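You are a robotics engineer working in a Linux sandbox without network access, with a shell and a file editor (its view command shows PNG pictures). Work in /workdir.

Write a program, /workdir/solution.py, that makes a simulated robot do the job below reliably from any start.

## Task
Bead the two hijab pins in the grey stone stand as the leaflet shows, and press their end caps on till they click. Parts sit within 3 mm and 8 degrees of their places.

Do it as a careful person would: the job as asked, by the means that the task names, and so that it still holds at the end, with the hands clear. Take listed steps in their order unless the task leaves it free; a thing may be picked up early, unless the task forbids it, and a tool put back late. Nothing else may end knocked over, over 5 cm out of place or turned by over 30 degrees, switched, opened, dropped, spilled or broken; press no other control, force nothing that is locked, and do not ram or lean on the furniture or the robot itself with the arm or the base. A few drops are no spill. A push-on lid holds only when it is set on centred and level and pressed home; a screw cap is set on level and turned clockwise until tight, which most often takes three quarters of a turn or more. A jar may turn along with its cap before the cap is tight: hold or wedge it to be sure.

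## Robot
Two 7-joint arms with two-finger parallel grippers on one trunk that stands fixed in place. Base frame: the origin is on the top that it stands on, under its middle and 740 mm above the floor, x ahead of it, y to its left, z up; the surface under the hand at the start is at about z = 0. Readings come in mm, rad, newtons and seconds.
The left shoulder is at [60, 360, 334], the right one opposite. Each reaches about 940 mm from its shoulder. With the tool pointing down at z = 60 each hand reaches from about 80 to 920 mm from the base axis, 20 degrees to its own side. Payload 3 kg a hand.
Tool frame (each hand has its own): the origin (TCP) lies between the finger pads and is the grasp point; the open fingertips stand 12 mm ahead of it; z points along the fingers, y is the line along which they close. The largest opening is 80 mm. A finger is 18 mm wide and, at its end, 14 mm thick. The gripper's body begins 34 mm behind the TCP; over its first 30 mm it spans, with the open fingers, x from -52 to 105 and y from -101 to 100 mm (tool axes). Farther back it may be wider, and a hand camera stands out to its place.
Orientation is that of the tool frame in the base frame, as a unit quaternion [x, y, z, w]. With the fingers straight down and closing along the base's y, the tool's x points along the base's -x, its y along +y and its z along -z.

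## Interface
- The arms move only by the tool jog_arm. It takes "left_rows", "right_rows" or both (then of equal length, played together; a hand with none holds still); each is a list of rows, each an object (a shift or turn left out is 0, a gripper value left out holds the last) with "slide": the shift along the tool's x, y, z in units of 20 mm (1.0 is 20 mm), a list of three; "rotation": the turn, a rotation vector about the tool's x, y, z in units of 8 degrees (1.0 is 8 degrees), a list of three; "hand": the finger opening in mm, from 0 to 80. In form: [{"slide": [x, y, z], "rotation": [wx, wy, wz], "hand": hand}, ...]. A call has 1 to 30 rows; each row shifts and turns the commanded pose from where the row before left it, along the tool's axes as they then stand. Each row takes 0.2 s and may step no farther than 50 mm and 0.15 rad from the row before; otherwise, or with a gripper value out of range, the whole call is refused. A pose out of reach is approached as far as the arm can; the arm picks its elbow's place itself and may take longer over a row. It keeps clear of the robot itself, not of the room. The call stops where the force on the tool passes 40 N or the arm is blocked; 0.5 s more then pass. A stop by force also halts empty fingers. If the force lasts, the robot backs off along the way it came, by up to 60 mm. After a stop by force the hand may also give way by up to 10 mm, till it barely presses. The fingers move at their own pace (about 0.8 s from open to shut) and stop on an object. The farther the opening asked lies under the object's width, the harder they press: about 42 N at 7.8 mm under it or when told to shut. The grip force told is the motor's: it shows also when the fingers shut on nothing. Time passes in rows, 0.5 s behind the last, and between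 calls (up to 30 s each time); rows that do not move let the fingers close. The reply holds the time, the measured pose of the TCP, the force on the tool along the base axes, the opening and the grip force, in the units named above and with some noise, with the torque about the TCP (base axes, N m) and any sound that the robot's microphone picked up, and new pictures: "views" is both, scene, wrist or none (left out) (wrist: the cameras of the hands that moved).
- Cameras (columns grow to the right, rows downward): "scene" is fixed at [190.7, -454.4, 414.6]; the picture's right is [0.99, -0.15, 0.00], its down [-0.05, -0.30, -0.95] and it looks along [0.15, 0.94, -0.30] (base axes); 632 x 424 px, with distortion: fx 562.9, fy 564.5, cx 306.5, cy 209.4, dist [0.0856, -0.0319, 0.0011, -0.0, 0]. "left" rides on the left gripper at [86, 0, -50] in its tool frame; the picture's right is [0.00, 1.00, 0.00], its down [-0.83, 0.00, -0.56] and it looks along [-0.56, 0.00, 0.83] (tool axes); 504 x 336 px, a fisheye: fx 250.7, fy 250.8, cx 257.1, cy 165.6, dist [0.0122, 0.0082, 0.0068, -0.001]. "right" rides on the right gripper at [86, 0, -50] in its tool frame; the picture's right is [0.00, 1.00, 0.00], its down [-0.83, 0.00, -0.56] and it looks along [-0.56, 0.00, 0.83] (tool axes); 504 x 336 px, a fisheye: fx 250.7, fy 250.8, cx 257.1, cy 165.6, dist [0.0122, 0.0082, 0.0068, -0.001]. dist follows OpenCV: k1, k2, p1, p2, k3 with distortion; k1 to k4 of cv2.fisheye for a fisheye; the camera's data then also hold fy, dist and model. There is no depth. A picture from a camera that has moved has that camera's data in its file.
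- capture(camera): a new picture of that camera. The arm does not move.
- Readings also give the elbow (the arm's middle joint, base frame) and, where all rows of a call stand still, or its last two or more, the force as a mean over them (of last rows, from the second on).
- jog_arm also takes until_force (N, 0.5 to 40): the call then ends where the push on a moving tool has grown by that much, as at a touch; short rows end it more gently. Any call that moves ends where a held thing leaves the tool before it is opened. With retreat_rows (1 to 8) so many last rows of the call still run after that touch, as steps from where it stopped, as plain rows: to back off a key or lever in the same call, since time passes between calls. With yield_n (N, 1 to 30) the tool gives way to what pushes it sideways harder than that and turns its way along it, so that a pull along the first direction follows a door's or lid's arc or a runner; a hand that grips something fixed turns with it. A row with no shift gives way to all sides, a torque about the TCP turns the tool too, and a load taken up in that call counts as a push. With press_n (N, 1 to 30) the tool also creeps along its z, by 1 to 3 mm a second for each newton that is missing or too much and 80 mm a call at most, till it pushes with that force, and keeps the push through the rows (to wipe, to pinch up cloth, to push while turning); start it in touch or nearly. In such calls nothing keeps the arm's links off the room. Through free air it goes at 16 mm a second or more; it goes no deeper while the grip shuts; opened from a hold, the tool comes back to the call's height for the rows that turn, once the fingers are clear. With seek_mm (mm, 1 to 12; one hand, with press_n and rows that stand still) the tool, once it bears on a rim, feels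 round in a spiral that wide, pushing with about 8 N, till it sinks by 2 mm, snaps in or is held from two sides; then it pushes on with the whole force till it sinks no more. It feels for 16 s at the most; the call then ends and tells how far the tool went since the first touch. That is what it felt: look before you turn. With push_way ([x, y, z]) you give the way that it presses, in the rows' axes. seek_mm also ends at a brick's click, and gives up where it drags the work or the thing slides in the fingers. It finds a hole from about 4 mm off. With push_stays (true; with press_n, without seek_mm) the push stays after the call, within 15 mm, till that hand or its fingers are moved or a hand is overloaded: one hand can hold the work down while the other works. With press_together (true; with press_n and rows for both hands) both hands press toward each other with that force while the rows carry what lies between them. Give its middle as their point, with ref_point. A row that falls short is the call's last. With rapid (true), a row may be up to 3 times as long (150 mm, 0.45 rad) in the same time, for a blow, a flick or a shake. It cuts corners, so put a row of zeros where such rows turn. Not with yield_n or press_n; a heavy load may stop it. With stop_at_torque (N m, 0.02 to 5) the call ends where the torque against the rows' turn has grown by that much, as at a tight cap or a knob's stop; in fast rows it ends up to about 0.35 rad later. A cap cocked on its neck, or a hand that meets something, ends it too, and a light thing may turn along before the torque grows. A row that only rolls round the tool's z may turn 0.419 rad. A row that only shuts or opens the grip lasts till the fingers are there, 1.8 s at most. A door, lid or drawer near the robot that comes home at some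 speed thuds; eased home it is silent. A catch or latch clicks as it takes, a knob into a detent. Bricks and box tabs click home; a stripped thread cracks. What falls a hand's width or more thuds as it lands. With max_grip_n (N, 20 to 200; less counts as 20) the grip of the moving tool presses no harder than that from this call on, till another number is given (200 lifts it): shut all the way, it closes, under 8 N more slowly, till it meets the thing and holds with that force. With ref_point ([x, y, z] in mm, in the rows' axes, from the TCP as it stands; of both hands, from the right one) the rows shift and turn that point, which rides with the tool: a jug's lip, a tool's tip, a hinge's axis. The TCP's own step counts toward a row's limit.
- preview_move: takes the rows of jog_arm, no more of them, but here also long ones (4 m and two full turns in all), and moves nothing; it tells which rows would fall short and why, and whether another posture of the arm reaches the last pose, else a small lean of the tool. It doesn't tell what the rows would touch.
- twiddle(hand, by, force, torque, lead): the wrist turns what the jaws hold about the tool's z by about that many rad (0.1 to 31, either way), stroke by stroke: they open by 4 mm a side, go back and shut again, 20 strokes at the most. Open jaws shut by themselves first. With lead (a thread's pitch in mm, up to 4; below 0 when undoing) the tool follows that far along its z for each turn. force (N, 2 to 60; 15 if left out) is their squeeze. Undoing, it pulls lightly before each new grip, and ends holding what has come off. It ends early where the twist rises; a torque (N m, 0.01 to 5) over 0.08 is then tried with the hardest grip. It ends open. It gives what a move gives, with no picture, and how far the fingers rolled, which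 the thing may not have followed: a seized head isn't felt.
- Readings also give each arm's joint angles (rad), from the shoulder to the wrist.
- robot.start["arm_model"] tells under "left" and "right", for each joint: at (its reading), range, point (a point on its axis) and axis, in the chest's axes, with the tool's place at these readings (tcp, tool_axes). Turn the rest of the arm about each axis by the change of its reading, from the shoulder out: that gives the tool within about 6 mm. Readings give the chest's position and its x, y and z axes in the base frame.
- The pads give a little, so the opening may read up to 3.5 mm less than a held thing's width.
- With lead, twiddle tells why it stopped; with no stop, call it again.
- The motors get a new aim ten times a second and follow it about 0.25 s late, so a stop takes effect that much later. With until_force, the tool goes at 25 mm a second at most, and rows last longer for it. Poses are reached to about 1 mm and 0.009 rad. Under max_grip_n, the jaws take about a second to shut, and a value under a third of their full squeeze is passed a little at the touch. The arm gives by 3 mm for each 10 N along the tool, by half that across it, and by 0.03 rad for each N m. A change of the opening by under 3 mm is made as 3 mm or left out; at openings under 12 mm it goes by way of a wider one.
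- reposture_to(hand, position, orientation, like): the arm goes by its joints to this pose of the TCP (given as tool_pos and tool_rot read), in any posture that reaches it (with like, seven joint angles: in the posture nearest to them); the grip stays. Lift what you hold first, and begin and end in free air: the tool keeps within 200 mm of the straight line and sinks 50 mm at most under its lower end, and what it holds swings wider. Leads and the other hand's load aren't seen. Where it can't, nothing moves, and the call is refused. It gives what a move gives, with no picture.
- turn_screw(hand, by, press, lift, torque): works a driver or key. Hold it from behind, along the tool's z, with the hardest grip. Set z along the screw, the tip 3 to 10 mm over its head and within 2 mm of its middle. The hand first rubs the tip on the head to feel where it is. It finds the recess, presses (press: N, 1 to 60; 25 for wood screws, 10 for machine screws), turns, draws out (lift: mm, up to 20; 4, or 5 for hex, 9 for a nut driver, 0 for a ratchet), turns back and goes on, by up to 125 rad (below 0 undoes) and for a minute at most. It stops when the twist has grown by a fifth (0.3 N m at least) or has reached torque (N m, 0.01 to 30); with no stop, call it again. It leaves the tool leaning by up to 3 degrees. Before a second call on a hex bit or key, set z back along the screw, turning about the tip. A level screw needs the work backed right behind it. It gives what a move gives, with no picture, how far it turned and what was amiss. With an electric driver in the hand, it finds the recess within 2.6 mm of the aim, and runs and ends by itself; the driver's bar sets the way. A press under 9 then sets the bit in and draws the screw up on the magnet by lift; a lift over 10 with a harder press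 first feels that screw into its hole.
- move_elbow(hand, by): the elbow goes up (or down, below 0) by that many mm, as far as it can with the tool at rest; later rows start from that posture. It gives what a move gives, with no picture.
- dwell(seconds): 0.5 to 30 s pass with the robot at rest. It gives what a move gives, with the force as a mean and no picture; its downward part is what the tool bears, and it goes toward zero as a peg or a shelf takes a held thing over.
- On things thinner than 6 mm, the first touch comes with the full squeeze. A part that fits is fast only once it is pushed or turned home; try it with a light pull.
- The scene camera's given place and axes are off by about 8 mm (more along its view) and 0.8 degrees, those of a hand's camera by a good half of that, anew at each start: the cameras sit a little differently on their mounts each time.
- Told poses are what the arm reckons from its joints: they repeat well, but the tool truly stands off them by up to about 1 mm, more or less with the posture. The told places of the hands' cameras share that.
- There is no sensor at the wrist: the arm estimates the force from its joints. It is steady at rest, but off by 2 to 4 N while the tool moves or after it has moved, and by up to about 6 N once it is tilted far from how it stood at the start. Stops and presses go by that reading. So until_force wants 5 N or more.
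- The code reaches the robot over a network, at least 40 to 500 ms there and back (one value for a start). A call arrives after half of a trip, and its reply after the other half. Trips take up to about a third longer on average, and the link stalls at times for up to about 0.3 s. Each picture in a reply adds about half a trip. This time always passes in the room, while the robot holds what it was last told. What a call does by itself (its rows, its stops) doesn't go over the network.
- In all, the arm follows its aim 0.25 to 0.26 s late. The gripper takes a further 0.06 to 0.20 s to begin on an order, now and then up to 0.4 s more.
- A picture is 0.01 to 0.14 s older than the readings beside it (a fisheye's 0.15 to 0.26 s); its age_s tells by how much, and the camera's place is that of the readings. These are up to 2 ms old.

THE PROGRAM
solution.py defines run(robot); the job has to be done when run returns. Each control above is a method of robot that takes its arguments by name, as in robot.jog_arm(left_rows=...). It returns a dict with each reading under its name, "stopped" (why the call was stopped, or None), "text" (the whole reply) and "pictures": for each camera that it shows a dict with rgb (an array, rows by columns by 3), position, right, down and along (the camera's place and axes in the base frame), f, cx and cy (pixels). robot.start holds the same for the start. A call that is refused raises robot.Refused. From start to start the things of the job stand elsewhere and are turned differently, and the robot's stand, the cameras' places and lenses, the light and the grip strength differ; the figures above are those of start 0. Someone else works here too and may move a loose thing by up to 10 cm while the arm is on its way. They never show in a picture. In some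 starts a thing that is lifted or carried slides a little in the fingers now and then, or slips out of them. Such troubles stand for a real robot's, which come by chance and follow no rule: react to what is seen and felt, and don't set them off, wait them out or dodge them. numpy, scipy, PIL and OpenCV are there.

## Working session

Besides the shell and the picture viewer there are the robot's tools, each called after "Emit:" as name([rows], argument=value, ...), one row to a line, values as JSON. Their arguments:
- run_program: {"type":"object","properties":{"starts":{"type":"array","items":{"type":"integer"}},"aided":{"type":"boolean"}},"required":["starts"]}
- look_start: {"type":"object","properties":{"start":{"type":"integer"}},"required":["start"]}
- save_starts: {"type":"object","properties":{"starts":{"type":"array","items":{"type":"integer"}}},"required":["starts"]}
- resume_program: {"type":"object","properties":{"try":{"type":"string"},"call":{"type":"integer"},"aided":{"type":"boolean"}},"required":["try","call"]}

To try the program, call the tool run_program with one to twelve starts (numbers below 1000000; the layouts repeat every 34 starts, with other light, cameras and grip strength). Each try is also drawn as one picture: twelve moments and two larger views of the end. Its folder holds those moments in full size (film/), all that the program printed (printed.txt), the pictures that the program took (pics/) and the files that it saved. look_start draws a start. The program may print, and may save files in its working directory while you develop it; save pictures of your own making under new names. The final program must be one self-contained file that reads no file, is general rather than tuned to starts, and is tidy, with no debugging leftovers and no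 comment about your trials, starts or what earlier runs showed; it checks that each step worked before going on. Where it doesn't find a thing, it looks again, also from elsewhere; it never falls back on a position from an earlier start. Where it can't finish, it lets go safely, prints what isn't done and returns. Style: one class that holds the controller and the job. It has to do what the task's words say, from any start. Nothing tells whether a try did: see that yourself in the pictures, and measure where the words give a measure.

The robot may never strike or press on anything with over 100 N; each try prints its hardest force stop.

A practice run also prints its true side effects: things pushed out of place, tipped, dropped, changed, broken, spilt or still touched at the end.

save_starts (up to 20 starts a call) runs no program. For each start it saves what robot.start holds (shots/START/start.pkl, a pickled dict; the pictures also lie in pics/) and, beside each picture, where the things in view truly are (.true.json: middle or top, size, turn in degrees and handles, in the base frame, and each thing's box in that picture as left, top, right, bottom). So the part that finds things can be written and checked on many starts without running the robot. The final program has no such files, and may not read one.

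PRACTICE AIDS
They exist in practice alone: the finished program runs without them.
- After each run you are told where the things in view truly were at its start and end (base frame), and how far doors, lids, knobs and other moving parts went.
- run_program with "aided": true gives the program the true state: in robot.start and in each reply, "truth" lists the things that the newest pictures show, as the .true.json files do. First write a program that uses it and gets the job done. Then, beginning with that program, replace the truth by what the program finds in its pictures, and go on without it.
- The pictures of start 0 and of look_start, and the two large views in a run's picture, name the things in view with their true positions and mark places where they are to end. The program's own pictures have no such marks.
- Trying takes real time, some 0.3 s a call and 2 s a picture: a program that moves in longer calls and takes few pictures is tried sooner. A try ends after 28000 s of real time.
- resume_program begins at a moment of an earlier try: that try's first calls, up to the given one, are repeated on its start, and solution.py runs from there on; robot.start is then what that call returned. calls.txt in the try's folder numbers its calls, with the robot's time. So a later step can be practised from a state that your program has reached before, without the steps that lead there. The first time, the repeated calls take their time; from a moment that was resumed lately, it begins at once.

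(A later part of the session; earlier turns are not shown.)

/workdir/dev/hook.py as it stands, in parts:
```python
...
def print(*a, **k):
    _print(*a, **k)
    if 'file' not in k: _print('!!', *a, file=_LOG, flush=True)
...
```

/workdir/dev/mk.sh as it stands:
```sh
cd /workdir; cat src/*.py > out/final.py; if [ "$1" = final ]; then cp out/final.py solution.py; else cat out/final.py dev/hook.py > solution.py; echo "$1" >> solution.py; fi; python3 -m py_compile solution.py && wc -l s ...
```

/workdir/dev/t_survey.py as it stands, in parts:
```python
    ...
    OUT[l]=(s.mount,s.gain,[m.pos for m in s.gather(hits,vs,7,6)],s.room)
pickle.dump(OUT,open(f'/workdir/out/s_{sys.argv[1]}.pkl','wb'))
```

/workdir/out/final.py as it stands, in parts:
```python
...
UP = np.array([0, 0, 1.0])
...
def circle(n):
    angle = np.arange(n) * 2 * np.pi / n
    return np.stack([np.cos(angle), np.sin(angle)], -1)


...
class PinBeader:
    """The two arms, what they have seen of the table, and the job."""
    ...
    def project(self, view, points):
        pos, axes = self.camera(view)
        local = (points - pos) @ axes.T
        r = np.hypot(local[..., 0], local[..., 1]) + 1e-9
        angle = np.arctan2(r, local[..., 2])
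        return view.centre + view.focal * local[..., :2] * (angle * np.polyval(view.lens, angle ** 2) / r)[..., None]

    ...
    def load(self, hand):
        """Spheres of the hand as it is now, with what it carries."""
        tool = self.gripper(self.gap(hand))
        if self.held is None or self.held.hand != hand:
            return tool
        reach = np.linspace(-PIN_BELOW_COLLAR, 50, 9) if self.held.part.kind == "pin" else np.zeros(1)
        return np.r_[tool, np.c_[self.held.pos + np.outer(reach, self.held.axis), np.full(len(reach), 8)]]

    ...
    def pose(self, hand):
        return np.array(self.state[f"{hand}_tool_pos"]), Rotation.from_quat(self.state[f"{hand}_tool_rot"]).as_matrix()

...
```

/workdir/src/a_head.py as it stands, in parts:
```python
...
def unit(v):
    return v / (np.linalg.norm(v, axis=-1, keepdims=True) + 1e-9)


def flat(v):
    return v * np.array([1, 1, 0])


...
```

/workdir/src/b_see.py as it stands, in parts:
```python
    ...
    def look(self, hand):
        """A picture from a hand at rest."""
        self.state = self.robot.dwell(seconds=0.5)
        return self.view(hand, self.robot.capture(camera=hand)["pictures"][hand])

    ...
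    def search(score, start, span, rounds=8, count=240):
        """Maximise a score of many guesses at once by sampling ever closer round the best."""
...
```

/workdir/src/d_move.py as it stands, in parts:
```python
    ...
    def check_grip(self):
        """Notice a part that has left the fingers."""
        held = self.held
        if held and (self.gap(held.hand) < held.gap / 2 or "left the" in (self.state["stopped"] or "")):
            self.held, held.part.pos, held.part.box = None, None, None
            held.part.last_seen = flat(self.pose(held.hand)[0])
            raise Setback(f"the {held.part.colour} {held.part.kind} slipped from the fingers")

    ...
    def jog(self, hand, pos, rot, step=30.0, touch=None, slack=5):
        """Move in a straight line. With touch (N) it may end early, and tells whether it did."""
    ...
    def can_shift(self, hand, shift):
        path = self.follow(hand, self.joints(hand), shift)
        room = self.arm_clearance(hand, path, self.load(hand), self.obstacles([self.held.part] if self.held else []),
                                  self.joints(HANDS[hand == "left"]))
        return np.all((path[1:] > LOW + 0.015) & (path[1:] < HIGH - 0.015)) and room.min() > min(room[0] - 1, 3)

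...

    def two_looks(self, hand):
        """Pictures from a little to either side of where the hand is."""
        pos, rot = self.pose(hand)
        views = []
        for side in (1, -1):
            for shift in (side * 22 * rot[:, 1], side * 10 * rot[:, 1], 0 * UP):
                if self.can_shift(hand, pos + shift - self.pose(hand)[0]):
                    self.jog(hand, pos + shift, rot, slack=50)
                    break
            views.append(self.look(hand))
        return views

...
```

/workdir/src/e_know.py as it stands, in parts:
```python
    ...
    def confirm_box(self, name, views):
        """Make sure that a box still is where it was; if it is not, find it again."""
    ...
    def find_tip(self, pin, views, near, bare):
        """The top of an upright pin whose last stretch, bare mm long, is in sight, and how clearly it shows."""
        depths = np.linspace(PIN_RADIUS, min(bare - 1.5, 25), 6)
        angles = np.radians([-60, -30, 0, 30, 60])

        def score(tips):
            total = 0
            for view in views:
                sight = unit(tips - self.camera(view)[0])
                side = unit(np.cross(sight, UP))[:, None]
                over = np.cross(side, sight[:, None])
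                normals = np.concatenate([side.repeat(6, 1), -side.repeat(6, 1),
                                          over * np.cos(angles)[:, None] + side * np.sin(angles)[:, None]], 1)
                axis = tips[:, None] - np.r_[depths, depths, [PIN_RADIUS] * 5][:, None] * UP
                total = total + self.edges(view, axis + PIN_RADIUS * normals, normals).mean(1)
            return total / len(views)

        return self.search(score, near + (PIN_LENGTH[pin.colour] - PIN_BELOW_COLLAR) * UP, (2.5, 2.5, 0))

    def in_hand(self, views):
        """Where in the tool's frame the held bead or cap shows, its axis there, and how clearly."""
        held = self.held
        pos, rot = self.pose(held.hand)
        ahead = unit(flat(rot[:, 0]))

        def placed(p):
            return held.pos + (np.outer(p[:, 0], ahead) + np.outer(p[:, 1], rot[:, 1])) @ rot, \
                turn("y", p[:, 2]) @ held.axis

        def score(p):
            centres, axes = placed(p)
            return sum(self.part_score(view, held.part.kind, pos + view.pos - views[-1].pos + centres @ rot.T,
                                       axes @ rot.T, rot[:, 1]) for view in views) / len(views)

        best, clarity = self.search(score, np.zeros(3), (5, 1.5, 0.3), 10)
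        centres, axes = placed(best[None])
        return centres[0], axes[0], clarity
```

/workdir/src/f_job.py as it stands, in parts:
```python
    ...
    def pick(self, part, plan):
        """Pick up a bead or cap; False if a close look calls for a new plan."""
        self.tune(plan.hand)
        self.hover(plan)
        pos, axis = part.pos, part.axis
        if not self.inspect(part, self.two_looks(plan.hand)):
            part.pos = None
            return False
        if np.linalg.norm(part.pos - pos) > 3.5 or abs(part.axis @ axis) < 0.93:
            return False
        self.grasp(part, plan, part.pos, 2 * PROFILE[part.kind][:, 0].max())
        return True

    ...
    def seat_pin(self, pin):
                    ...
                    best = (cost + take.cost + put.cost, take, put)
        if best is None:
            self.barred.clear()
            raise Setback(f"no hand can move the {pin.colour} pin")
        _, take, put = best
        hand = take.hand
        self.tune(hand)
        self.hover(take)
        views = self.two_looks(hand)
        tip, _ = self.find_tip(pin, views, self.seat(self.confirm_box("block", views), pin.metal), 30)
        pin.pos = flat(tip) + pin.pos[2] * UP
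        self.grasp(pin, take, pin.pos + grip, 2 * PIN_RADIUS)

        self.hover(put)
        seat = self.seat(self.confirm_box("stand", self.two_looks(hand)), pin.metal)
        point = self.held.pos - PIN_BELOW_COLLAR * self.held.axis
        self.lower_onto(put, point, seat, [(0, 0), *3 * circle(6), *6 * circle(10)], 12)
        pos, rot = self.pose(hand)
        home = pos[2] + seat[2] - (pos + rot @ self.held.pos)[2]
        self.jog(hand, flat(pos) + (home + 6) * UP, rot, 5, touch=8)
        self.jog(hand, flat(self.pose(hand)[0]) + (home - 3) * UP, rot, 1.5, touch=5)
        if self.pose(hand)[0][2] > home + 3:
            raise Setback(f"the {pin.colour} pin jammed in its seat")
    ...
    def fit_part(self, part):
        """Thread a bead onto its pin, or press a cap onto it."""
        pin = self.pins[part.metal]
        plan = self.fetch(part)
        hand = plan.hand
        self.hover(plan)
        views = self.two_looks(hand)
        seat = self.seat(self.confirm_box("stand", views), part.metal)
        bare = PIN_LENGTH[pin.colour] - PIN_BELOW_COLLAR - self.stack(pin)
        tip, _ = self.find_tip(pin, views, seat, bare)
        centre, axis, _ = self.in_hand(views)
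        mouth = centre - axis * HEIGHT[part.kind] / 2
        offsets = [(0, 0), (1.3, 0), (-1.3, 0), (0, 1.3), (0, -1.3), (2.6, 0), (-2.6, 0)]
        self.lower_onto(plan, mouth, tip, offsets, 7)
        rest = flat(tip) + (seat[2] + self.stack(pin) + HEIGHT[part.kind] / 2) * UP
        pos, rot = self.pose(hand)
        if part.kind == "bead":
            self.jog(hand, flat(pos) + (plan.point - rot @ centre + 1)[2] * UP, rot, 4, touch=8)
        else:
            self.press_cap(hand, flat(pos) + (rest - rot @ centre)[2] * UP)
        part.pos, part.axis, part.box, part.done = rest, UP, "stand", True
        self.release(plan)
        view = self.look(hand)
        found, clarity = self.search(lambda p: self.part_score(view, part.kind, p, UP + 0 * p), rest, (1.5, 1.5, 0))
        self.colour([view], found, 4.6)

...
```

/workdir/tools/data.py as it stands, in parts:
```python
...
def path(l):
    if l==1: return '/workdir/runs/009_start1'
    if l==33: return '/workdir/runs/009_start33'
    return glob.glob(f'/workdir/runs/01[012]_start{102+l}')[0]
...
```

```bash
cd /workdir; sed -n '/fit_part <black/,$p' runs/020_start17/log.txt | grep -v '^    \.' | cut -c1-250 | head -70;  sed -n '/fit_part <black/,$p' runs/020_start17/log.txt | sed -n '/grasp/,/Setback/p' | grep '^    \.' | cut -c1-200 | head -32
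```

```text
[305 356s] > fit_part <black bead [500.7 102.9   5. ] >
[305 356s] > pick <black bead [500.7 102.9   5. ] > <r t35 h350 c0.6 p[501. 103.   5.] y0>
[305 356s] > tune right
[305 356s] > hover <r t35 h350 c0.6 p[501. 103.   5.] y0>
[315]   inspect <black bead [501.7 103.    5. ] > -> True  TRUE [500.0, 103.0, 5.0] tilt 0
[315 368s] > grasp <black bead [501.7 103.    5. ] > <r t35 h350 c0.6 p[501. 103.   5.] y0> [501.74 103.04   5.  ] 15.00
[321 376s] > hover <r t35 h80 c0.6 p[251. 266.  86.] y0>
[329]   confirm_box stand -> <box [277.2 276.5   0. ] 203.1 s0.76> 
[329]   find_tip <silver pin [251.4 265.6  52. ] > -> ([253.94 266.66  99.  ] 0.33)  TRUE [252.0, 265.0, 52.0] tilt 0
[329]   in_hand (<v> <v>) -> ([-8.27  0.23  8.5 ] [ 0.84 -0.01 -0.54] 0.50)  was [-6.4 -0.   9.8] [ 0.58 -0.01 -0.82] world [229.52 266.28 135.  ] [0.06 0.38 0.92] TRUE [230.0, 267.0, 135.0] tilt 1
[329 385s] > lower_onto <r t35 h80 c0.6 p[251. 266.  86.] y0> [-12.49   0.26  11.18] [253.94 266.66  99.  ] ((0 0) (1.30 0) (-1.30 0) (0 1.30)) 7
!! Setback: the black bead did not go on.
[372 426s] > recover
[373 428s] > set_down <r t35 h120 c1.5 p[340. 440.   5.] y-0>
[373 428s] > hover <r t35 h120 c1.5 p[340. 440.   5.] y-0>
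!! Setback: the black bead slipped from the fingers.
[376 435s] > recover
[377 437s] > fit_part <black bead None >
[377 437s] > hunt <black bead None > left
[377 437s] > hover <l t30 h195 c0.1 p[336. 395.   0.] y0>
[382 444s] > hover <l t15 h150 c0.4 p[336. 395.   0.] y0>
[385 447s] > hover <l t40 h105 c0.2 p[336. 395.   0.] y0>
[388 449s] > pick <black bead [311.5 419.8   5. ] > <l t45 h190 c0.4 p[312. 420.   5.] y0>
[388 449s] > tune left
[388 449s] > hover <l t45 h190 c0.4 p[312. 420.   5.] y0>
[395]   inspect <black bead [311.3 422.1   7. ] [ 0.12 -0.49  0.86]> -> True  TRUE [311.0, 420.0, 7.0] tilt 90
[395 457s] > relay <black bead [311.3 422.1   7. ] [ 0.12 -0.49  0.86]> (<r t35 h80 c0.6 p[251. 266.  86.] y0> <r t25 h90 c0.6 p[251. 266.  86.] y0> <r t15 h20 c0.9 p[251. 266.  86.] y0> <l t35 h100 c1.0 p[251. 266.  86.] y0>)
[395 457s] > pick <black bead [311.3 422.1   7. ] [ 0.12 -0.49  0.86]> <l t25 h123 c0.4 p[311. 422.   7.] y0>
[395 457s] > tune left
[395 457s] > hover <l t25 h123 c0.4 p[311. 422.   7.] y0>
[402]   inspect <black bead [312.8 418.4   5. ] > -> True  TRUE [311.0, 420.0, 7.0] tilt 90
[402 466s] > pick <black bead [312.8 418.4   5. ] > <l t45 h190 c0.3 p[313. 418.   5.] y0>
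[402 466s] > tune left
[402 466s] > hover <l t45 h190 c0.3 p[313. 418.   5.] y0>
[410]   inspect <black bead [312.3 420.2   5. ] > -> True  TRUE [311.0, 420.0, 7.0] tilt 90
[410 474s] > grasp <black bead [312.3 420.2   5. ] > <l t45 h190 c0.3 p[313. 418.   5.] y0> [312.32 420.2    5.  ] 15.00
!! Setback: the fingers did not close on the black bead.
[415 480s] > recover
[416 483s] > fit_part <black bead [312.3 420.2   5. ] >
[416 483s] > pick <black bead [312.3 420.2   5. ] > <l t35 h190 c0.4 p[312. 420.   5.] y0>
[416 483s] > tune left
[416 483s] > hover <l t35 h190 c0.4 p[312. 420.   5.] y0>
[423]   inspect <black bead [311.3 422.2  10.1] [ 0.16 -0.6   0.78]> -> True  TRUE [312.0, 420.0, 7.0] tilt 90
[423 489s] > relay <black bead [311.3 422.2  10.1] [ 0.16 -0.6   0.78]> (<r t35 h80 c0.6 p[251. 266.  86.] y0> <r t25 h90 c0.6 p[251. 266.  86.] y0> <r t15 h20 c0.9 p[251. 266.  86.] y0> <l t35 h100 c1.0 p[251. 266.  86.] y0>)
[423 489s] > pick <black bead [311.3 422.2  10.1] [ 0.16 -0.6   0.78]> <l t25 h125 c0.4 p[311. 422.  10.] y0>
[423 489s] > tune left
[423 489s] > hover <l t25 h125 c0.4 p[311. 422.  10.] y0>
[430]   inspect <black bead [313.3 418.8   5. ] > -> True  TRUE [312.0, 420.0, 7.0] tilt 90
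[430 498s] > pick <black bead [313.3 418.8   5. ] > <r t25 h120 c0.8 p[313. 419.   5.] y0>
[430 498s] > tune right
[430 498s] > hover <r t25 h120 c0.8 p[313. 419.   5.] y0>
[442]   inspect <black bead [313.8 418.6   5. ] > -> True  TRUE [312.0, 420.0, 7.0] tilt 90
[442 513s] > grasp <black bead [313.8 418.6   5. ] > <r t25 h120 c0.8 p[313. 419.   5.] y0> [313.8  418.58   5.  ] 15.00
[447 520s] > hover <r t25 h90 c0.6 p[251. 266.  86.] y0>
[460]   confirm_box stand -> <box [277.2 276.5   0. ] 203.2 s0.76> 
[460]   find_tip <silver pin [251.4 265.6  52. ] > -> ([251.62 265.38  99.  ] 0.37)  TRUE [251.0, 265.0, 52.0] tilt 0
[460]   in_hand (<v> <v>) -> ([-5.73  0.71  9.69] [-0.13 -0.   -0.99] 0.50)  was [-4.37 -0.   10.32] [ 0.43 -0.   -0.9 ] world [230.5  264.48 134.5 ] [-0.01 -0.54  0.84] TRUE [230.0, 266.0, 136.0] tilt 91
[460 538s] > lower_onto <r t25 h90 c0.6 p[251. 266.  86.] y0> [-5.07  0.72 14.65] [251.62 265.38  99.  ] ((0 0) (1.30 0) (-1.30 0) (0 1.30)) 7
!! Setback: the black bead did not go on.
[506 581s] > recover
[507 583s] > set_down <r t25 h50 c1.2 p[340. 440.   5.] y-0>
[507 583s] > hover <r t25 h50 c1.2 p[340. 440.   5.] y-0>
[513 592s] > fit_part <black bead [340. 440.   5.] >
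[513 592s] > pick <black bead [340. 440.   5.] > <l t35 h130 c0.5 p[340. 440.   5.] y0>
[513 592s] > tune left
[513 592s] > hover <l t35 h130 c0.5 p[340. 440.   5.] y0>
[524]   inspect <black bead [339.3 439.2   5. ] > -> True  TRUE [340.0, 440.0, 7.0] tilt 90
[524 606s] > grasp <black bead [339.3 439.2   5. ] > <l t35 h130 c0.5 p[340. 440.   5.] y0> [339.28 439.25   5.  ] 15.00
!! Setback: the fingers did not close on the black bead.
!! Giving up: a step keeps failing.
    .316 jog r [500.9 103.6  57.9] F [-0.7, 1.4, 3.4] g 24.1 
    .317 jog r [501.7 104.   30.1] F [-1.1, -0.9, 0.7] g 24.1 
    .318 jog r [501.  102.9  30.3] F [-1.1, -0.9, 0.0] g 24.1 
    .319 jog r [501.4 102.9  16.8] F [-0.2, 0.6, 0.3] g 24.1 7
    .320 jog r [501.3 102.9  16.7] F [-0.6, 0.4, 0.6] g 13.9 
    .321 jog r [501.7 102.7  59. ] F [-1.4, -1.7, 0.1] g 13.9 
    .322 rep r [424.5 185.7 155.7] F [1.1, 1.2, 1.3] g 13.9 
    .323 rep r [251.  264.7 146.2] F [-0.2, -1.6, -0.2] g 13.9 
    .324 jog r [272.4 261.  145.9] F [-0.5, -1.3, 0.3] g 13.9 
    .327 jog r [229.5 268.2 146.9] F [-1.2, -0.5, -1.2] g 13.3 
    .330 jog r [254.  271.  147.2] F [-0.7, 0.4, -0.4] g 13.0 
    .331 jog r [254.3 270.  117.8] F [-0.7, -1.3, 1.2] g 13.0 
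    .332 jog r [254.7 270.5 115.5] F [-1.4, -1.7, 1.8] g 13.0 5 stopped in row 4 (right hand): the force on the tool changed by as much as was asked; the commanded pose now lies on the row's line, as 
    .333 jog r [254.6 270.5 119.9] F [-1.0, -1.8, 0.6] g 13.0 
    .334 jog r [254.8 271.7 119.8] F [-1.5, -2.3, 0.8] g 13.0 
    .335 jog r [254.9 271.5 118.8] F [-1.6, -1.7, 0.6] g 13.0 
    .336 jog r [254.7 271.7 115.5] F [-0.8, -2.5, 1.3] g 13.0 5 stopped in row 5 (right hand): the force on the tool changed by as much as was asked; the commanded pose now lies on the row's line, as 
    .337 jog r [254.7 271.4 120.4] F [-0.9, -1.9, 0.1] g 13.0 
    .338 jog r [254.2 269.1 120.1] F [-0.9, -1.6, -1.4] g 13.0 
    .339 jog r [253.4 268.9 118.3] F [0.5, -1.5, -0.9] g 13.0 
    .340 jog r [253.5 269.3 118.4] F [0.4, -2.0, -1.6] g 13.0 
    .341 jog r [254.2 269.7 118.4] F [0.1, -1.5, -1.2] g 13.0 
    .342 jog r [254.3 269.7 118.5] F [0.1, -1.6, -1.4] g 13.0 
    .343 jog r [253.6 268.8 118.6] F [0.5, -2.0, -1.0] g 13.0 
    .344 jog r [254.4 269.7 118.6] F [0.0, -2.1, -1.0] g 13.0 
    .345 jog r [254.4 269.2 115.5] F [-0.1, -2.1, -0.7] g 13.0 5 stopped in row 5 (right hand): the force on the tool changed by as much as was asked; the commanded pose now lies on the row's line, as
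    .346 jog r [254.4 268.8 120.6] F [-0.6, -2.5, -0.8] g 13.0 
    .347 jog r [255.7 270.3 120.2] F [-0.8, -2.5, -0.2] g 13.0 
    .348 jog r [255.8 270.5 118.5] F [-0.8, -2.1, 0.2] g 13.0 
    .349 jog r [255.9 270.8 115.5] F [-1.1, -2.4, 1.1] g 13.0 5 stopped in row 5 (right hand): the force on the tool changed by as much as was asked; the commanded pose now lies on the row's line, as 
    .350 jog r [255.5 270.  120.2] F [-0.4, -2.5, -0.3] g 13.0 
    .351 jog r [253.2 270.6 120.2] F [0.2, -2.0, -0.4] g 13.0 
```

```bash
cd /workdir; grep "^    \.\(37[0-7]\|41[0-5]\|52[5-9]\) " runs/020_start17/log.txt | cut -c1-330; cat > dev/lib.py <<'E'
import sys,pickle,glob,io; sys.path.insert(0,'/workdir/out')
import final; from final import *
np.set_printoptions(precision=2,suppress=True,linewidth=220)
class Run:
    def __init__(s,name):
        s.name=name; s.pics,s.ev,s.mount,s.gain,*r=pickle.load(open(f'/workdir/runs/{name}/log.pkl','rb')); s.snap=r[0] if r else {}
        s.b=PinBeader(SimpleNamespace(start={})); s.b.gain=s.gain; s.b.mount=s.mount
    def view(s,i):
        v=s.b.view(*s.pics[i][:2]); v.idx=i; v.raw=s.pics[i][1]['rgb']; v.truth=s.pics[i][2]; return v
    def events(s,name):
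        for n,call,pre,res,truth in s.ev:
            if n!=name: continue
            a,mount,gain,held,state,board=pickle.loads(pre); b=s.b; b.mount,b.gain,b.state,b.board=mount,gain,state,board
            b.held=held and SimpleNamespace(**held)
            a=[[s.view(i) for i in x] if isinstance(x,list) else x for x in a]
            for x in a:
                if hasattr(x,'views'): x.views=[s.view(i) for i in x.views]
            yield call,a,res,truth
def crop(b,v,p,half=32,zoom=4,marks=(),gamma=.6,text=''):
    c=b.project(v,np.array(p,float)); M=np.array([[zoom,0,zoom*(half-c[0])],[0,zoom,zoom*(half-c[1])]])
    im=cv2.warpAffine(v.raw[...,::-1].copy(),M,(2*half*zoom,)*2,flags=cv2.INTER_CUBIC); im=(255*(im/255.)**gamma).astype(np.uint8)
    for q,col in marks:
        for u in np.atleast_2d(b.project(v,np.array(q,float))): cv2.circle(im,tuple(np.round(M@np.r_[u,1]).astype(int).tolist()),1,col,-1)
    cv2.putText(im,text,(2,12),0,.4,(0,255,255)); return im
def sheet(ims,n,path='/workdir/out/v.png'):
    ims=list(ims); ims+=[0*ims[0]]*(-len(ims)%n); cv2.imwrite(path,np.vstack([np.hstack(ims[i:i+n]) for i in range(0,len(ims),n)]))
def nearest(truth,p,names):
    return min((t for t in truth if t['name'] in names),key=lambda t:np.linalg.norm(np.array(t['centre'])-p))
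E
cat > dev/v.py <<'E'
from lib import *
r=Run('020_start17'); ims=[]
for call,a,res,T in r.events('find_tip'):
    if call in (329,460): ims+=[crop(r.b,v,res[0]-8*UP,marks=[(res[0],(0,0,255))],text=str(call)) for v in a[1]]
for call,a,res,T in r.events('in_hand'):
    if call in (329,460):
        p,R=r.b.pose(r.b.held.hand); ims+=[crop(r.b,v,p+v.pos-a[0][-1].pos+R@res[0],text=str(call)) for v in a[0]]
for call,a,res,T in r.events('inspect'):
    if call in (395,402,410,442): ims+=[crop(r.b,v,nearest(T,a[0].pos,['bead'])['centre'],text=str(call)) for v in a[1][:1]]
sheet(ims,4)
E
python3 dev/v.py
```

```text
    .370 jog r [253.6 267.9 115.5] F [-1.9, -1.1, 2.0] g 13.0 5 stopped in row 4 (right hand): the force on the tool changed by as much as was asked; the commanded pose now lies on the row's line, as far along as the tool got
    .371 jog r [254.3 267.1 120.5] F [-2.3, 0.0, 1.2] g 13.0 
    .372 jog r [254.  267.1 135.1] F [-0.7, -0.4, 0.9] g 13.0 
    .373 jog r [253.9 267.2 180.6] F [0.3, -0.3, -1.2] g 13.0 15
    .374 rep r [307.9 322.9 167.9] F [-1.8, -0.2, -0.2] g 13.0 
    .375 rep r [334.  366.5 152.2] F [-2.6, -1.8, -0.1] g 13.0 
    .376 rep r [336.  394.6 142.8] F [-2.0, 1.0, -1.3] g 0.0  heard: thud stopped (right hand): the held thing left the tool; the commanded pose is now the measured one
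    .377 jog r [335.6 395.2 188.5] F [-0.8, 0.7, -1.5] g 0.0 15
    .411 jog l [314.9 420.6  57.9] F [3.6, -1.8, 0.7] g 24.1 
    .412 jog l [315.2 420.7  29.9] F [2.1, -1.0, 0.2] g 24.1 
    .413 jog l [315.  420.8  16.7] F [2.8, -0.5, 0.2] g 24.1 7
    .414 jog l [314.9 420.9  16.4] F [2.2, -0.8, 0.2] g 9.6 
    .415 jog l [314.9 420.9  16.3] F [2.1, -0.9, 0.2] g 23.8 
    .525 jog l [339.6 439.   58.7] F [1.0, 0.3, 0.2] g 23.8 
    .526 jog l [340.  438.7  29.9] F [0.4, 2.1, 0.5] g 23.8 
    .527 jog l [339.3 439.1  16.2] F [1.0, 1.4, 0.6] g 23.8 7
    .528 jog l [339.3 439.1  16.2] F [0.8, 1.4, 0.0] g 9.6 
    .529 jog l [339.3 439.1  16.1] F [0.8, 1.4, -0.1] g 23.8 
```

View /workdir/out/v.png

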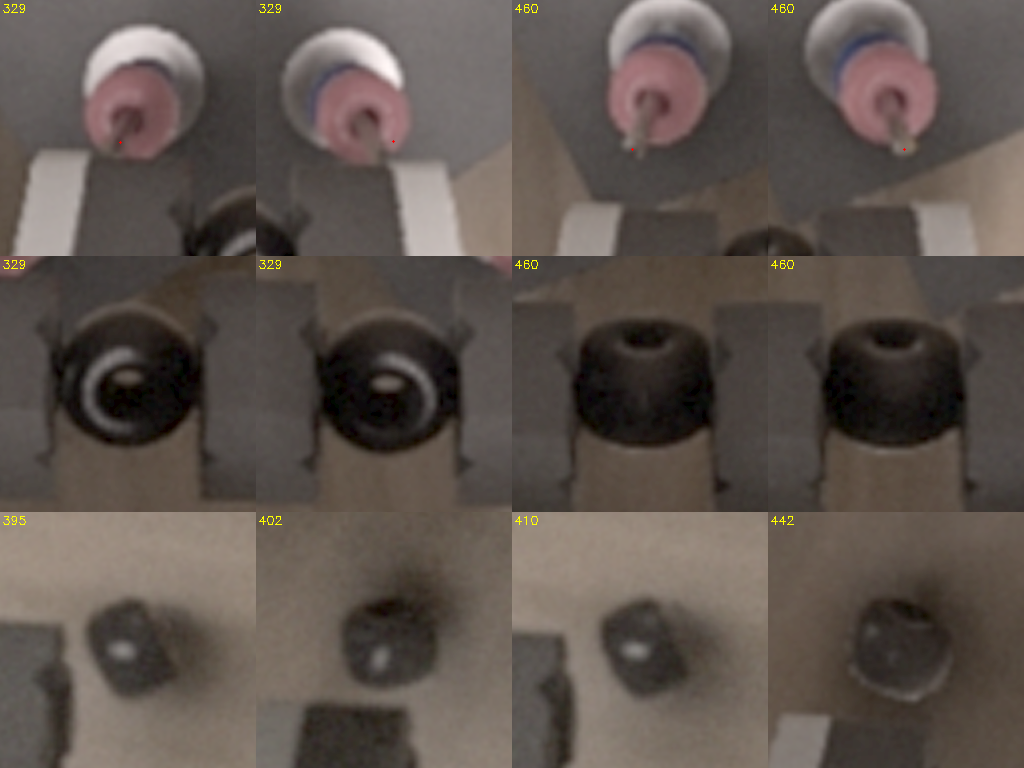

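```bash
cd /workdir; cat > dev/ed.py <<'E'
A,B,C,D,K,F,H=['/workdir/'+p for p in 'src/a_head.py src/b_see.py src/c_plan.py src/d_move.py src/e_know.py src/f_job.py dev/hook.py'.split()]
def sub(p,a,b,n=1):
    s=open(p).read(); assert a in s,(p,a); open(p,'w').write(s.replace(a,b) if n==0 else s.replace(a,b,n))
def method(p,name,new):
    import re
    s=open(p).read(); m=re.search(r'(    @staticmethod\n)?    def '+name+r'\(',s); assert m,name
    e=re.search(r'\n\n(    def |    @|    # --|\ndef )|\Z',s[m.end():]); j=m.end()+e.start()
    open(p,'w').write(s[:m.start()]+new.strip('\n')+(s[j:] if j<len(s) else '\n') if new.strip() else s[:m.start()]+s[j+2:])
E
python3 - <<'E'
import sys; sys.path.insert(0,'dev')
from ed import *
method(D,'two_looks','''
    def two_looks(self, plan):
        """Pictures from a little to either side, drawn back so that the fingers do not hide what is below."""
        hand = plan.hand
        pos, rot = self.pose(hand)
        back = -np.clip(8 + 0.35 * plan.tilt, 0, 24) * unit(flat(rot[:, 0]))
        views = []
        for side in (rot[:, 1], -rot[:, 1]):
            for shift in (back + 22 * side, back + 10 * side, back + 16 * side + 20 * UP, back, 10 * side, 0 * UP):
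                if self.can_shift(hand, pos + shift - self.pose(hand)[0]):
                    self.jog(hand, pos + shift, rot, slack=50)
                    break
            views.append(self.look(hand))
        return views
''')
sub(F,"self.two_looks(plan.hand)","self.two_looks(plan)")
sub(F,"views = self.two_looks(hand)\n        tip, _","views = self.two_looks(take)\n        tip, _")
sub(F,'self.confirm_box("stand", self.two_looks(hand))','self.confirm_box("stand", self.two_looks(put))')
sub(F,"views = self.two_looks(hand)\n        seat","views = self.two_looks(plan)\n        seat")
sub(K,"(5, 1.5, 0.3), 10)","(5, 1.5, 0), 8)")
sub(K,"PIN_BELOW_COLLAR) * UP, (2.5, 2.5, 0))","PIN_BELOW_COLLAR) * UP, (1.5, 1.5, 0))")
sub(D,'"left the" in','"left the tool" in')
sub(H,"l[:170]","l[:110]")
E
sh dev/mk.sh
```

```text
1415 solution.py
```

Emit:
run_program(starts=[17], aided=true)

```text
start 17: the program ran to its end; ended at 532 s after 458 calls; force stops 0; side effects: none; picture: runs/021_start17/film.png
truly, at the start (base frame, mm): pin stand middle [277.0, 276.0, 26.0], turned -157.0 degrees; hijab pin middle [235.0, 95.0, 55.0], turned -88.0 degrees; bead middle [289.0, 174.0, 5.0], turned -117.0 degrees; bead middle [362.0, 423.0, 5.0], turned -46.0 degrees; bead middle [188.0, 231.0, 5.0], turned -39.0 degrees; bead middle [455.0, 155.0, 10.0], turned 134.0 degrees; hijab pin middle [283.0, 97.0, 50.0], turned -88.0 degrees; bead middle [326.0, 187.0, 5.0], turned -1.0 degrees; bead middle [423.0, 67.0, 5.0], turned -121.0 degrees; bead middle [500.0, 103.0, 5.0], turned -99.0 degrees; end cap middle [281.0, 349.0, 7.0], turned 115.0 degrees; end cap middle [415.0, 414.0, 7.0], turned -176.0 degrees; leaflet middle [636.0, 196.0, 133.0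], turned -92.0 degrees; rolled hijab middle [387.0, -50.0, 46.0], turned -115.0 degrees; bead board middle [440.0, 238.0, 3.0], turned -91.0 degrees; rolled hijab middle [387.0, -130.0, 46.0], turned 44.0 degrees
truly, at the end (base frame, mm): pin stand middle [282.0, 283.0, 26.0], turned -148.0 degrees; hijab pin middle [369.0, 322.0, 6.0], turned -163.0 degrees; bead middle [366.0, 331.0, 7.0], turned 17.0 degrees; bead middle [363.0, 341.0, 7.0], turned 17.0 degrees; bead middle [360.0, 350.0, 7.0], turned 17.0 degrees; bead middle [356.0, 360.0, 7.0], turned -163.0 degrees; hijab pin middle [259.0, 269.0, 52.0], turned 125.0 degrees; bead middle [259.0, 268.0, 66.0], turned 97.0 degrees; bead middle [259.0, 269.0, 76.0], turned 109.0 degrees; bead middle [259.0, 269.0, 86.0], turned 30.0 degrees; end cap middle [353.0, 371.0, 7.0], turned 20.0 degrees; end cap middle [415.0, 414.0, 7.0], turned -176.0 degrees; rolled hijab middle [307.0, -130.0, 46.0], turned -23.0 degrees; rolled hijab middle [387.0, -130.0, 46.0], turned 44.0 degrees; rolled hijab middle [227.0, -130.0, 46.0], turned -90.0 degrees; rolled hijab middle [307.0, -50.0, 46.0], turned 178.0 degrees
Setback: the cap did not click.
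Setback: the left hand fell short: None.
Setback: the gold cap slipped from the fingers.
Setback: the fingers met something over the gold cap.
Setback: the fingers met something over the gold cap.
Giving up: a step keeps failing.
Not done: gold cap (gold), silver cap (silver)
cpu 34
```

```bash
cd /workdir; sed -n '/fit_part <gold cap/,$p' runs/021_start17/log.txt | cut -c1-240 | head -60; grep "find_tip\|in_hand" runs/021_start17/log.txt | cut -c1-220
```

```text
[381 438s] > fit_part <gold cap [281.  349.4   7. ] >
[381 438s] > pick <gold cap [281.  349.4   7. ] > <l t35 h250 c1.6 p[281. 349.   7.] y0>
[381 438s] > tune left
[381 438s] > hover <l t35 h250 c1.6 p[281. 349.   7.] y0>
    .382 rep r [382.2 148.3 230.4] F [-0.9, 2.3, -0.4] g 23.8 
    .383 rep r [391.5 -17.5 299.6] F [-1.6, 1.3, -1.4] g 23.8 
    .384 rep r [ 329.9 -170.   360.1] F [-0.1, 1.9, -0.7] g 23.8 
    .385 rep l [399.7 334.3 285.8] F [0.4, 0.1, 0.5] g 24.1 
    .386 rep l [303.7 349.1  83.6] F [-0.3, -0.4, 0.9] g 24.1 
    .387 rep l [279.9 349.2  57.7] F [0.6, -0.7, -0.4] g 24.1 
    .388 jog l [270.4 351.8  58.1] F [0.3, -2.2, 0.4] g 24.1 
    .391 jog l [307.7 361.5  57.7] F [-0.2, -0.3, 0.4] g 24.1 
[393]   inspect <gold cap [281.8 349.9   7. ] > -> True  TRUE [281.0, 349.0, 7.0] tilt 0
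[393 453s] > grasp <gold cap [281.8 349.9   7. ] > <l t35 h250 c1.6 p[281. 349.   7.] y0> [281.79 349.93   7.  ] 12.00
    .394 jog l [280.7 349.5  58.2] F [1.4, -0.1, -0.3] g 24.1 
    .395 jog l [282.2 349.2  31. ] F [1.5, -0.1, -0.1] g 24.1 
    .396 jog l [282.  349.   17.6] F [1.0, -0.4, 0.0] g 24.1 7
    .397 jog l [282.1 349.   17.6] F [0.9, -0.3, 0.1] g 11.9 
    .398 jog l [281.8 349.7  59.2] F [0.6, -0.9, -1.0] g 11.9 
[398 459s] > hover <l t35 h190 c0.4 p[303. 288. 108.] y0>
    .399 rep l [307.3 350.4  85.6] F [1.1, -0.9, -0.1] g 11.9 
    .400 rep l [373.1 350.6 154.2] F [-0.1, -1.6, 0.2] g 11.9 
    .401 rep l [301.5 288.1 154.8] F [3.2, 0.0, 0.3] g 11.9 
    .402 jog l [318.1 312.6 154.5] F [1.8, 0.1, 1.2] g 11.9 
    .405 jog l [324.5 269.4 154.8] F [1.2, -0.5, 0.8] g 11.9 
[407]   confirm_box stand -> <box [277.7 276.9   0. ] 203.2 s0.80> 
[407]   find_tip <gold pin [302.7 287.8  52. ] > -> ([302.29 288.26 109.  ] 0.44)  TRUE [302.0, 288.0, 57.0] tilt 0
[407]   in_hand (<v> <v>) -> ([-6.4   0.05  8.47] [ 0.57  0.01 -0.82] 0.36)  was [-6.68  0.    8.27] [ 0.57  0.01 -0.82] world [324.86 270.   144.29] [0.   0.01 1.  ] TRUE [324.0, 270.0, 143.0] tilt 0
[407 467s] > lower_onto <l t35 h190 c0.4 p[303. 288. 108.] y0> [-10.4    0.01  14.21] [302.29 288.26 109.  ] ((0 0) (1.30 0) (-1.30 0) (0 1.30)) 7
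    .408 jog l [302.  288.3 154.4] F [1.4, 0.4, -0.8] g 11.6 
    .409 jog l [302.5 288.2 130.2] F [0.8, -0.7, 0.6] g 11.6 
    .410 jog l [302.4 288.1 130.3] F [0.8, -0.7, 0.4] g 11.6 
    .411 jog l [302.4 288.1 130.3] F [0.9, -0.7, 0.5] g 11.6 
    .412 jog l [301.8 288.9 130.2] F [1.6, -0.1, 0.6] g 11.6 
    .413 jog l [301.9 287.6 130.2] F [1.6, 0.0, 1.6] g 11.6 
    .414 jog l [301.9 288.  130.2] F [1.2, 0.3, 1.6] g 11.6 
    .415 jog l [302.3 288.3 122. ] F [2.5, -0.1, 2.6] g 11.6 5 stopped in row 6 (left hand): the force on the tool changed by as much as was asked; the commanded pose now li
[415 475s] > press_cap left [302.3  288.3  118.61]
    .416 jog l [302.6 288.6 121.8] F [1.3, 0.0, 7.4] g 11.6 
    .417 jog l [303.  288.4 120.8] F [1.6, -0.8, 13.6] g 11.6  heard: snap
    .418 jog l [303.8 288.4 119.6] F [0.6, 1.0, 20.5] g 11.9 
    .419 jog l [304.4 288.7 116. ] F [0.9, -0.1, 28.4] g 11.9 
!! Setback: the cap did not click.
[419 485s] > recover
    .420 jog l [301.7 288.2 153.3] F [1.4, 0.4, 0.8] g 11.9 15
!! Setback: the left hand fell short: None.
[420 488s] > recover
[420 488s] > set_down <l t35 h120 c0.3 p[340. 440.   7.] y0>
[420 488s] > hover <l t35 h120 c0.3 p[340. 440.   7.] y0>
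    .421 rep l [334.4 346.4 151.9] F [-2.2, -0.8, 0.5] g 13.0 
    .422 rep l [348.5 389.5 114.3] F [1.5, 1.4, -0.2] g 0.0  heard: thud, thud stopped (left hand): the held thing left the tool; the commanded pose is now the measured one
!! Setback: the gold cap slipped from the fingers.
[422 491s] > recover
    .423 jog l [347.9 388.9 159.3] F [0.7, 1.3, -1.8] g 0.0 15
[423 493s] > fit_part <gold cap None >
[423 493s] > hunt <gold cap None > left
[423 493s] > hover <l t30 h180 c0.1 p[348. 390.   0.] y0>
    .424 jog l [347.9 388.9 159.2] F [0.7, 1.2, -1.8] g 24.1 
    .425 rep l [378.6 389.4 208.3] F [1.9, 0.3, 0.7] g 24.1 
[427 497s] > hover <l t15 h225 c0.2 p[348. 390.   0.] y0>
[53]   find_tip <gold pin [234.9  94.9  50. ] > -> ([235.12  95.54 107.  ] 0.41)  TRUE [235.0, 95.0, 55.0] tilt 0
[86]   find_tip <gold pin [302.7 287.8  52. ] > -> ([302.99 286.8  109.  ] 0.46)  TRUE [302.0, 287.0, 57.0] tilt 0
[93]   find_tip <silver pin [282.8  96.5  50. ] > -> ([283.85  96.98  97.  ] 0.38)  TRUE [283.0, 97.0, 50.0] tilt 0
[124]   find_tip <silver pin [251.3 265.6  52. ] > -> ([252.32 266.57  99.  ] 0.36)  TRUE [251.0, 265.0, 52.0] tilt 0
[149]   find_tip <gold pin [302.7 287.8  52. ] > -> ([302.62 286.91 109.  ] 0.49)  TRUE [302.0, 287.0, 57.0] tilt 0
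[149]   in_hand (<v> <v>) -> ([-2.91  0.49  9.37] [ 0.25  0.   -0.97] 0.57)  was [-2.92 -0.    9.37] [ 0.25  0.   -0.97] world [276.81 286.91 145.  ] [ 0.   -0.01  1.  ] TRUE [277.0, 287.0, 145.0] tilt 0
[185]   find_tip <silver pin [251.3 265.6  52. ] > -> ([251.37 265.7   99.  ] 0.40)  TRUE [251.0, 265.0, 52.0] tilt 0
[185]   in_hand (<v> <v>) -> ([-2.1   0.28  9.38] [ 0.26 -0.   -0.97] 0.61)  was [-2.14 -0.    9.37] [ 0.26 -0.   -0.97] world [231.18 280.59 135.7 ] [0. 0. 1.] TRUE [231.0, 281.0, 136.0] tilt 1
[232]   find_tip <gold pin [302.7 287.8  52. ] > -> ([302.89 287.32 109.  ] 0.45)  TRUE [302.0, 287.0, 57.0] tilt 0
[232]   in_hand (<v> <v>) -> ([-3.85  0.06 10.78] [ 0.42 -0.   -0.91] 0.47)  was [-4.66 -0.   10.41] [ 0.42 -0.   -0.91] world [308.8  260.93 144.3 ] [-0. -0.  1.] TRUE [308.0, 261.0, 144.0] tilt 0
[268]   find_tip <silver pin [251.3 265.6  52. ] > -> ([251.8  266.32  99.  ] 0.34)  TRUE [251.0, 265.0, 52.0] tilt 0
[268]   in_hand (<v> <v>) -> ([-4.    0.38 10.6 ] [ 0.42 -0.   -0.91] 0.48)  was [-4.78  0.   10.24] [ 0.42 -0.   -0.91] world [227.91 252.86 134.2 ] [-0.  0.  1.] TRUE [228.0, 252.0, 134.0] tilt 0
[303]   find_tip <gold pin [302.7 287.8  52. ] > -> ([303.38 289.41 109.  ] 0.44)  TRUE [302.0, 287.0, 57.0] tilt 0
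[303]   in_hand (<v> <v>) -> ([-6.96  0.06  9.29] [ 0.71 -0.   -0.71] 0.51)  was [-5.82 -0.   10.44] [ 0.71 -0.   -0.71] world [323.17 262.76 144.41] [ 0. -0.  1.] TRUE [322.0, 262.0, 144.0] tilt 1
[335]   find_tip <silver pin [251.3 265.6  52. ] > -> ([251.83 265.94  99.  ] 0.39)  TRUE [251.0, 265.0, 52.0] tilt 0
[335]   in_hand (<v> <v>) -> ([-6.37  0.14  9.34] [ 0.58 -0.01 -0.82] 0.46)  was [-5.63  0.    9.86] [ 0.58 -0.01 -0.82] world [225.87 248.22 134.9 ] [-0.01  0.    1.  ] TRUE [226.0, 249.0, 135.0] tilt 1
[370]   find_tip <gold pin [302.7 287.8  52. ] > -> ([302.54 288.14 109.  ] 0.41)  TRUE [302.0, 288.0, 57.0] tilt 0
[370]   in_hand (<v> <v>) -> ([-4.61  0.14  9.66] [ 0.42 -0.   -0.91] 0.47)  was [-4.36  0.    9.77] [ 0.42 -0.   -0.91] world [276.81 278.53 144.5 ] [-0.  0.  1.] TRUE [277.0, 278.0, 144.0] tilt 0
[407]   find_tip <gold pin [302.7 287.8  52. ] > -> ([302.29 288.26 109.  ] 0.44)  TRUE [302.0, 288.0, 57.0] tilt 0
[407]   in_hand (<v> <v>) -> ([-6.4   0.05  8.47] [ 0.57  0.01 -0.82] 0.36)  was [-6.68  0.    8.27] [ 0.57  0.01 -0.82] world [324.86 270.   144.29] [0.   0.01 1.  ] TRUE [324.0, 270.0, 143.0] tilt 0
```

```bash
cd /workdir; python3 - <<'E'
import sys; sys.path.insert(0,'dev')
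from ed import *
method(F,'press_cap','''
    def press_cap(self, hand):
        """Press the held cap straight down, ever harder, and tell whether it was heard to go home."""
        for force in (10, 15, 20, 25, 30, None):
            if any(sound in self.state["text"] for sound in ("snap", "click")):
                return True
            if force:
                down = -UP @ self.pose(hand)[1]
                self.state = self.robot.jog_arm(**{f"{hand}_rows": [{}] * 8}, press_n=force, push_way=down.tolist())
        return False
''')
sub(F,"self.press_cap(hand, flat(pos) + (rest - rot @ centre)[2] * UP)","self.press_cap(hand)")
E
sh dev/mk.sh; cat > dev/sum.py <<'E'
import sys,glob,re
for d in sorted(glob.glob('/workdir/runs/%s_*'%sys.argv[1])):
    L=open(d+'/log.txt').read().split('\n'); out=[]; n=None; cur=''
    for l in L:
        m=re.match(r'\[\d+ \d+s\] > (seat_pin|fit_part) <(\w+) (\w)',l)
        if m: cur=m[2][:3]+m[3]; out.append(' '+cur)
        elif '> lower_onto' in l: m=re.search(r'<(\w) t(-?\d+)',l); out.append(f':{m[1]}{m[2]}'); n=0
        elif n is not None and re.search(r'g [\d.]+ 5 stopped',l): out.append('x')
        elif '> relay' in l: out.append('R')
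        elif '> hunt' in l: out.append('H')
        elif l.startswith('!! Setback'): out.append('!'); n=None
        elif '> press_cap' in l: n=None
        if 'snap' in l: out.append('S'+re.search(r', ([-\d.]+)\] g',l)[1].split('.')[0])
        if re.search(r'g [\d.]+ 8',l): n=None
        if 'thud' in l: out.append('T')
        if 'leant' in l or 'blocked' in l or 'passed its limit' in l: out.append('#')
    print(d.split('/')[-1],''.join(out))
E
```

```text
1415 solution.py
```

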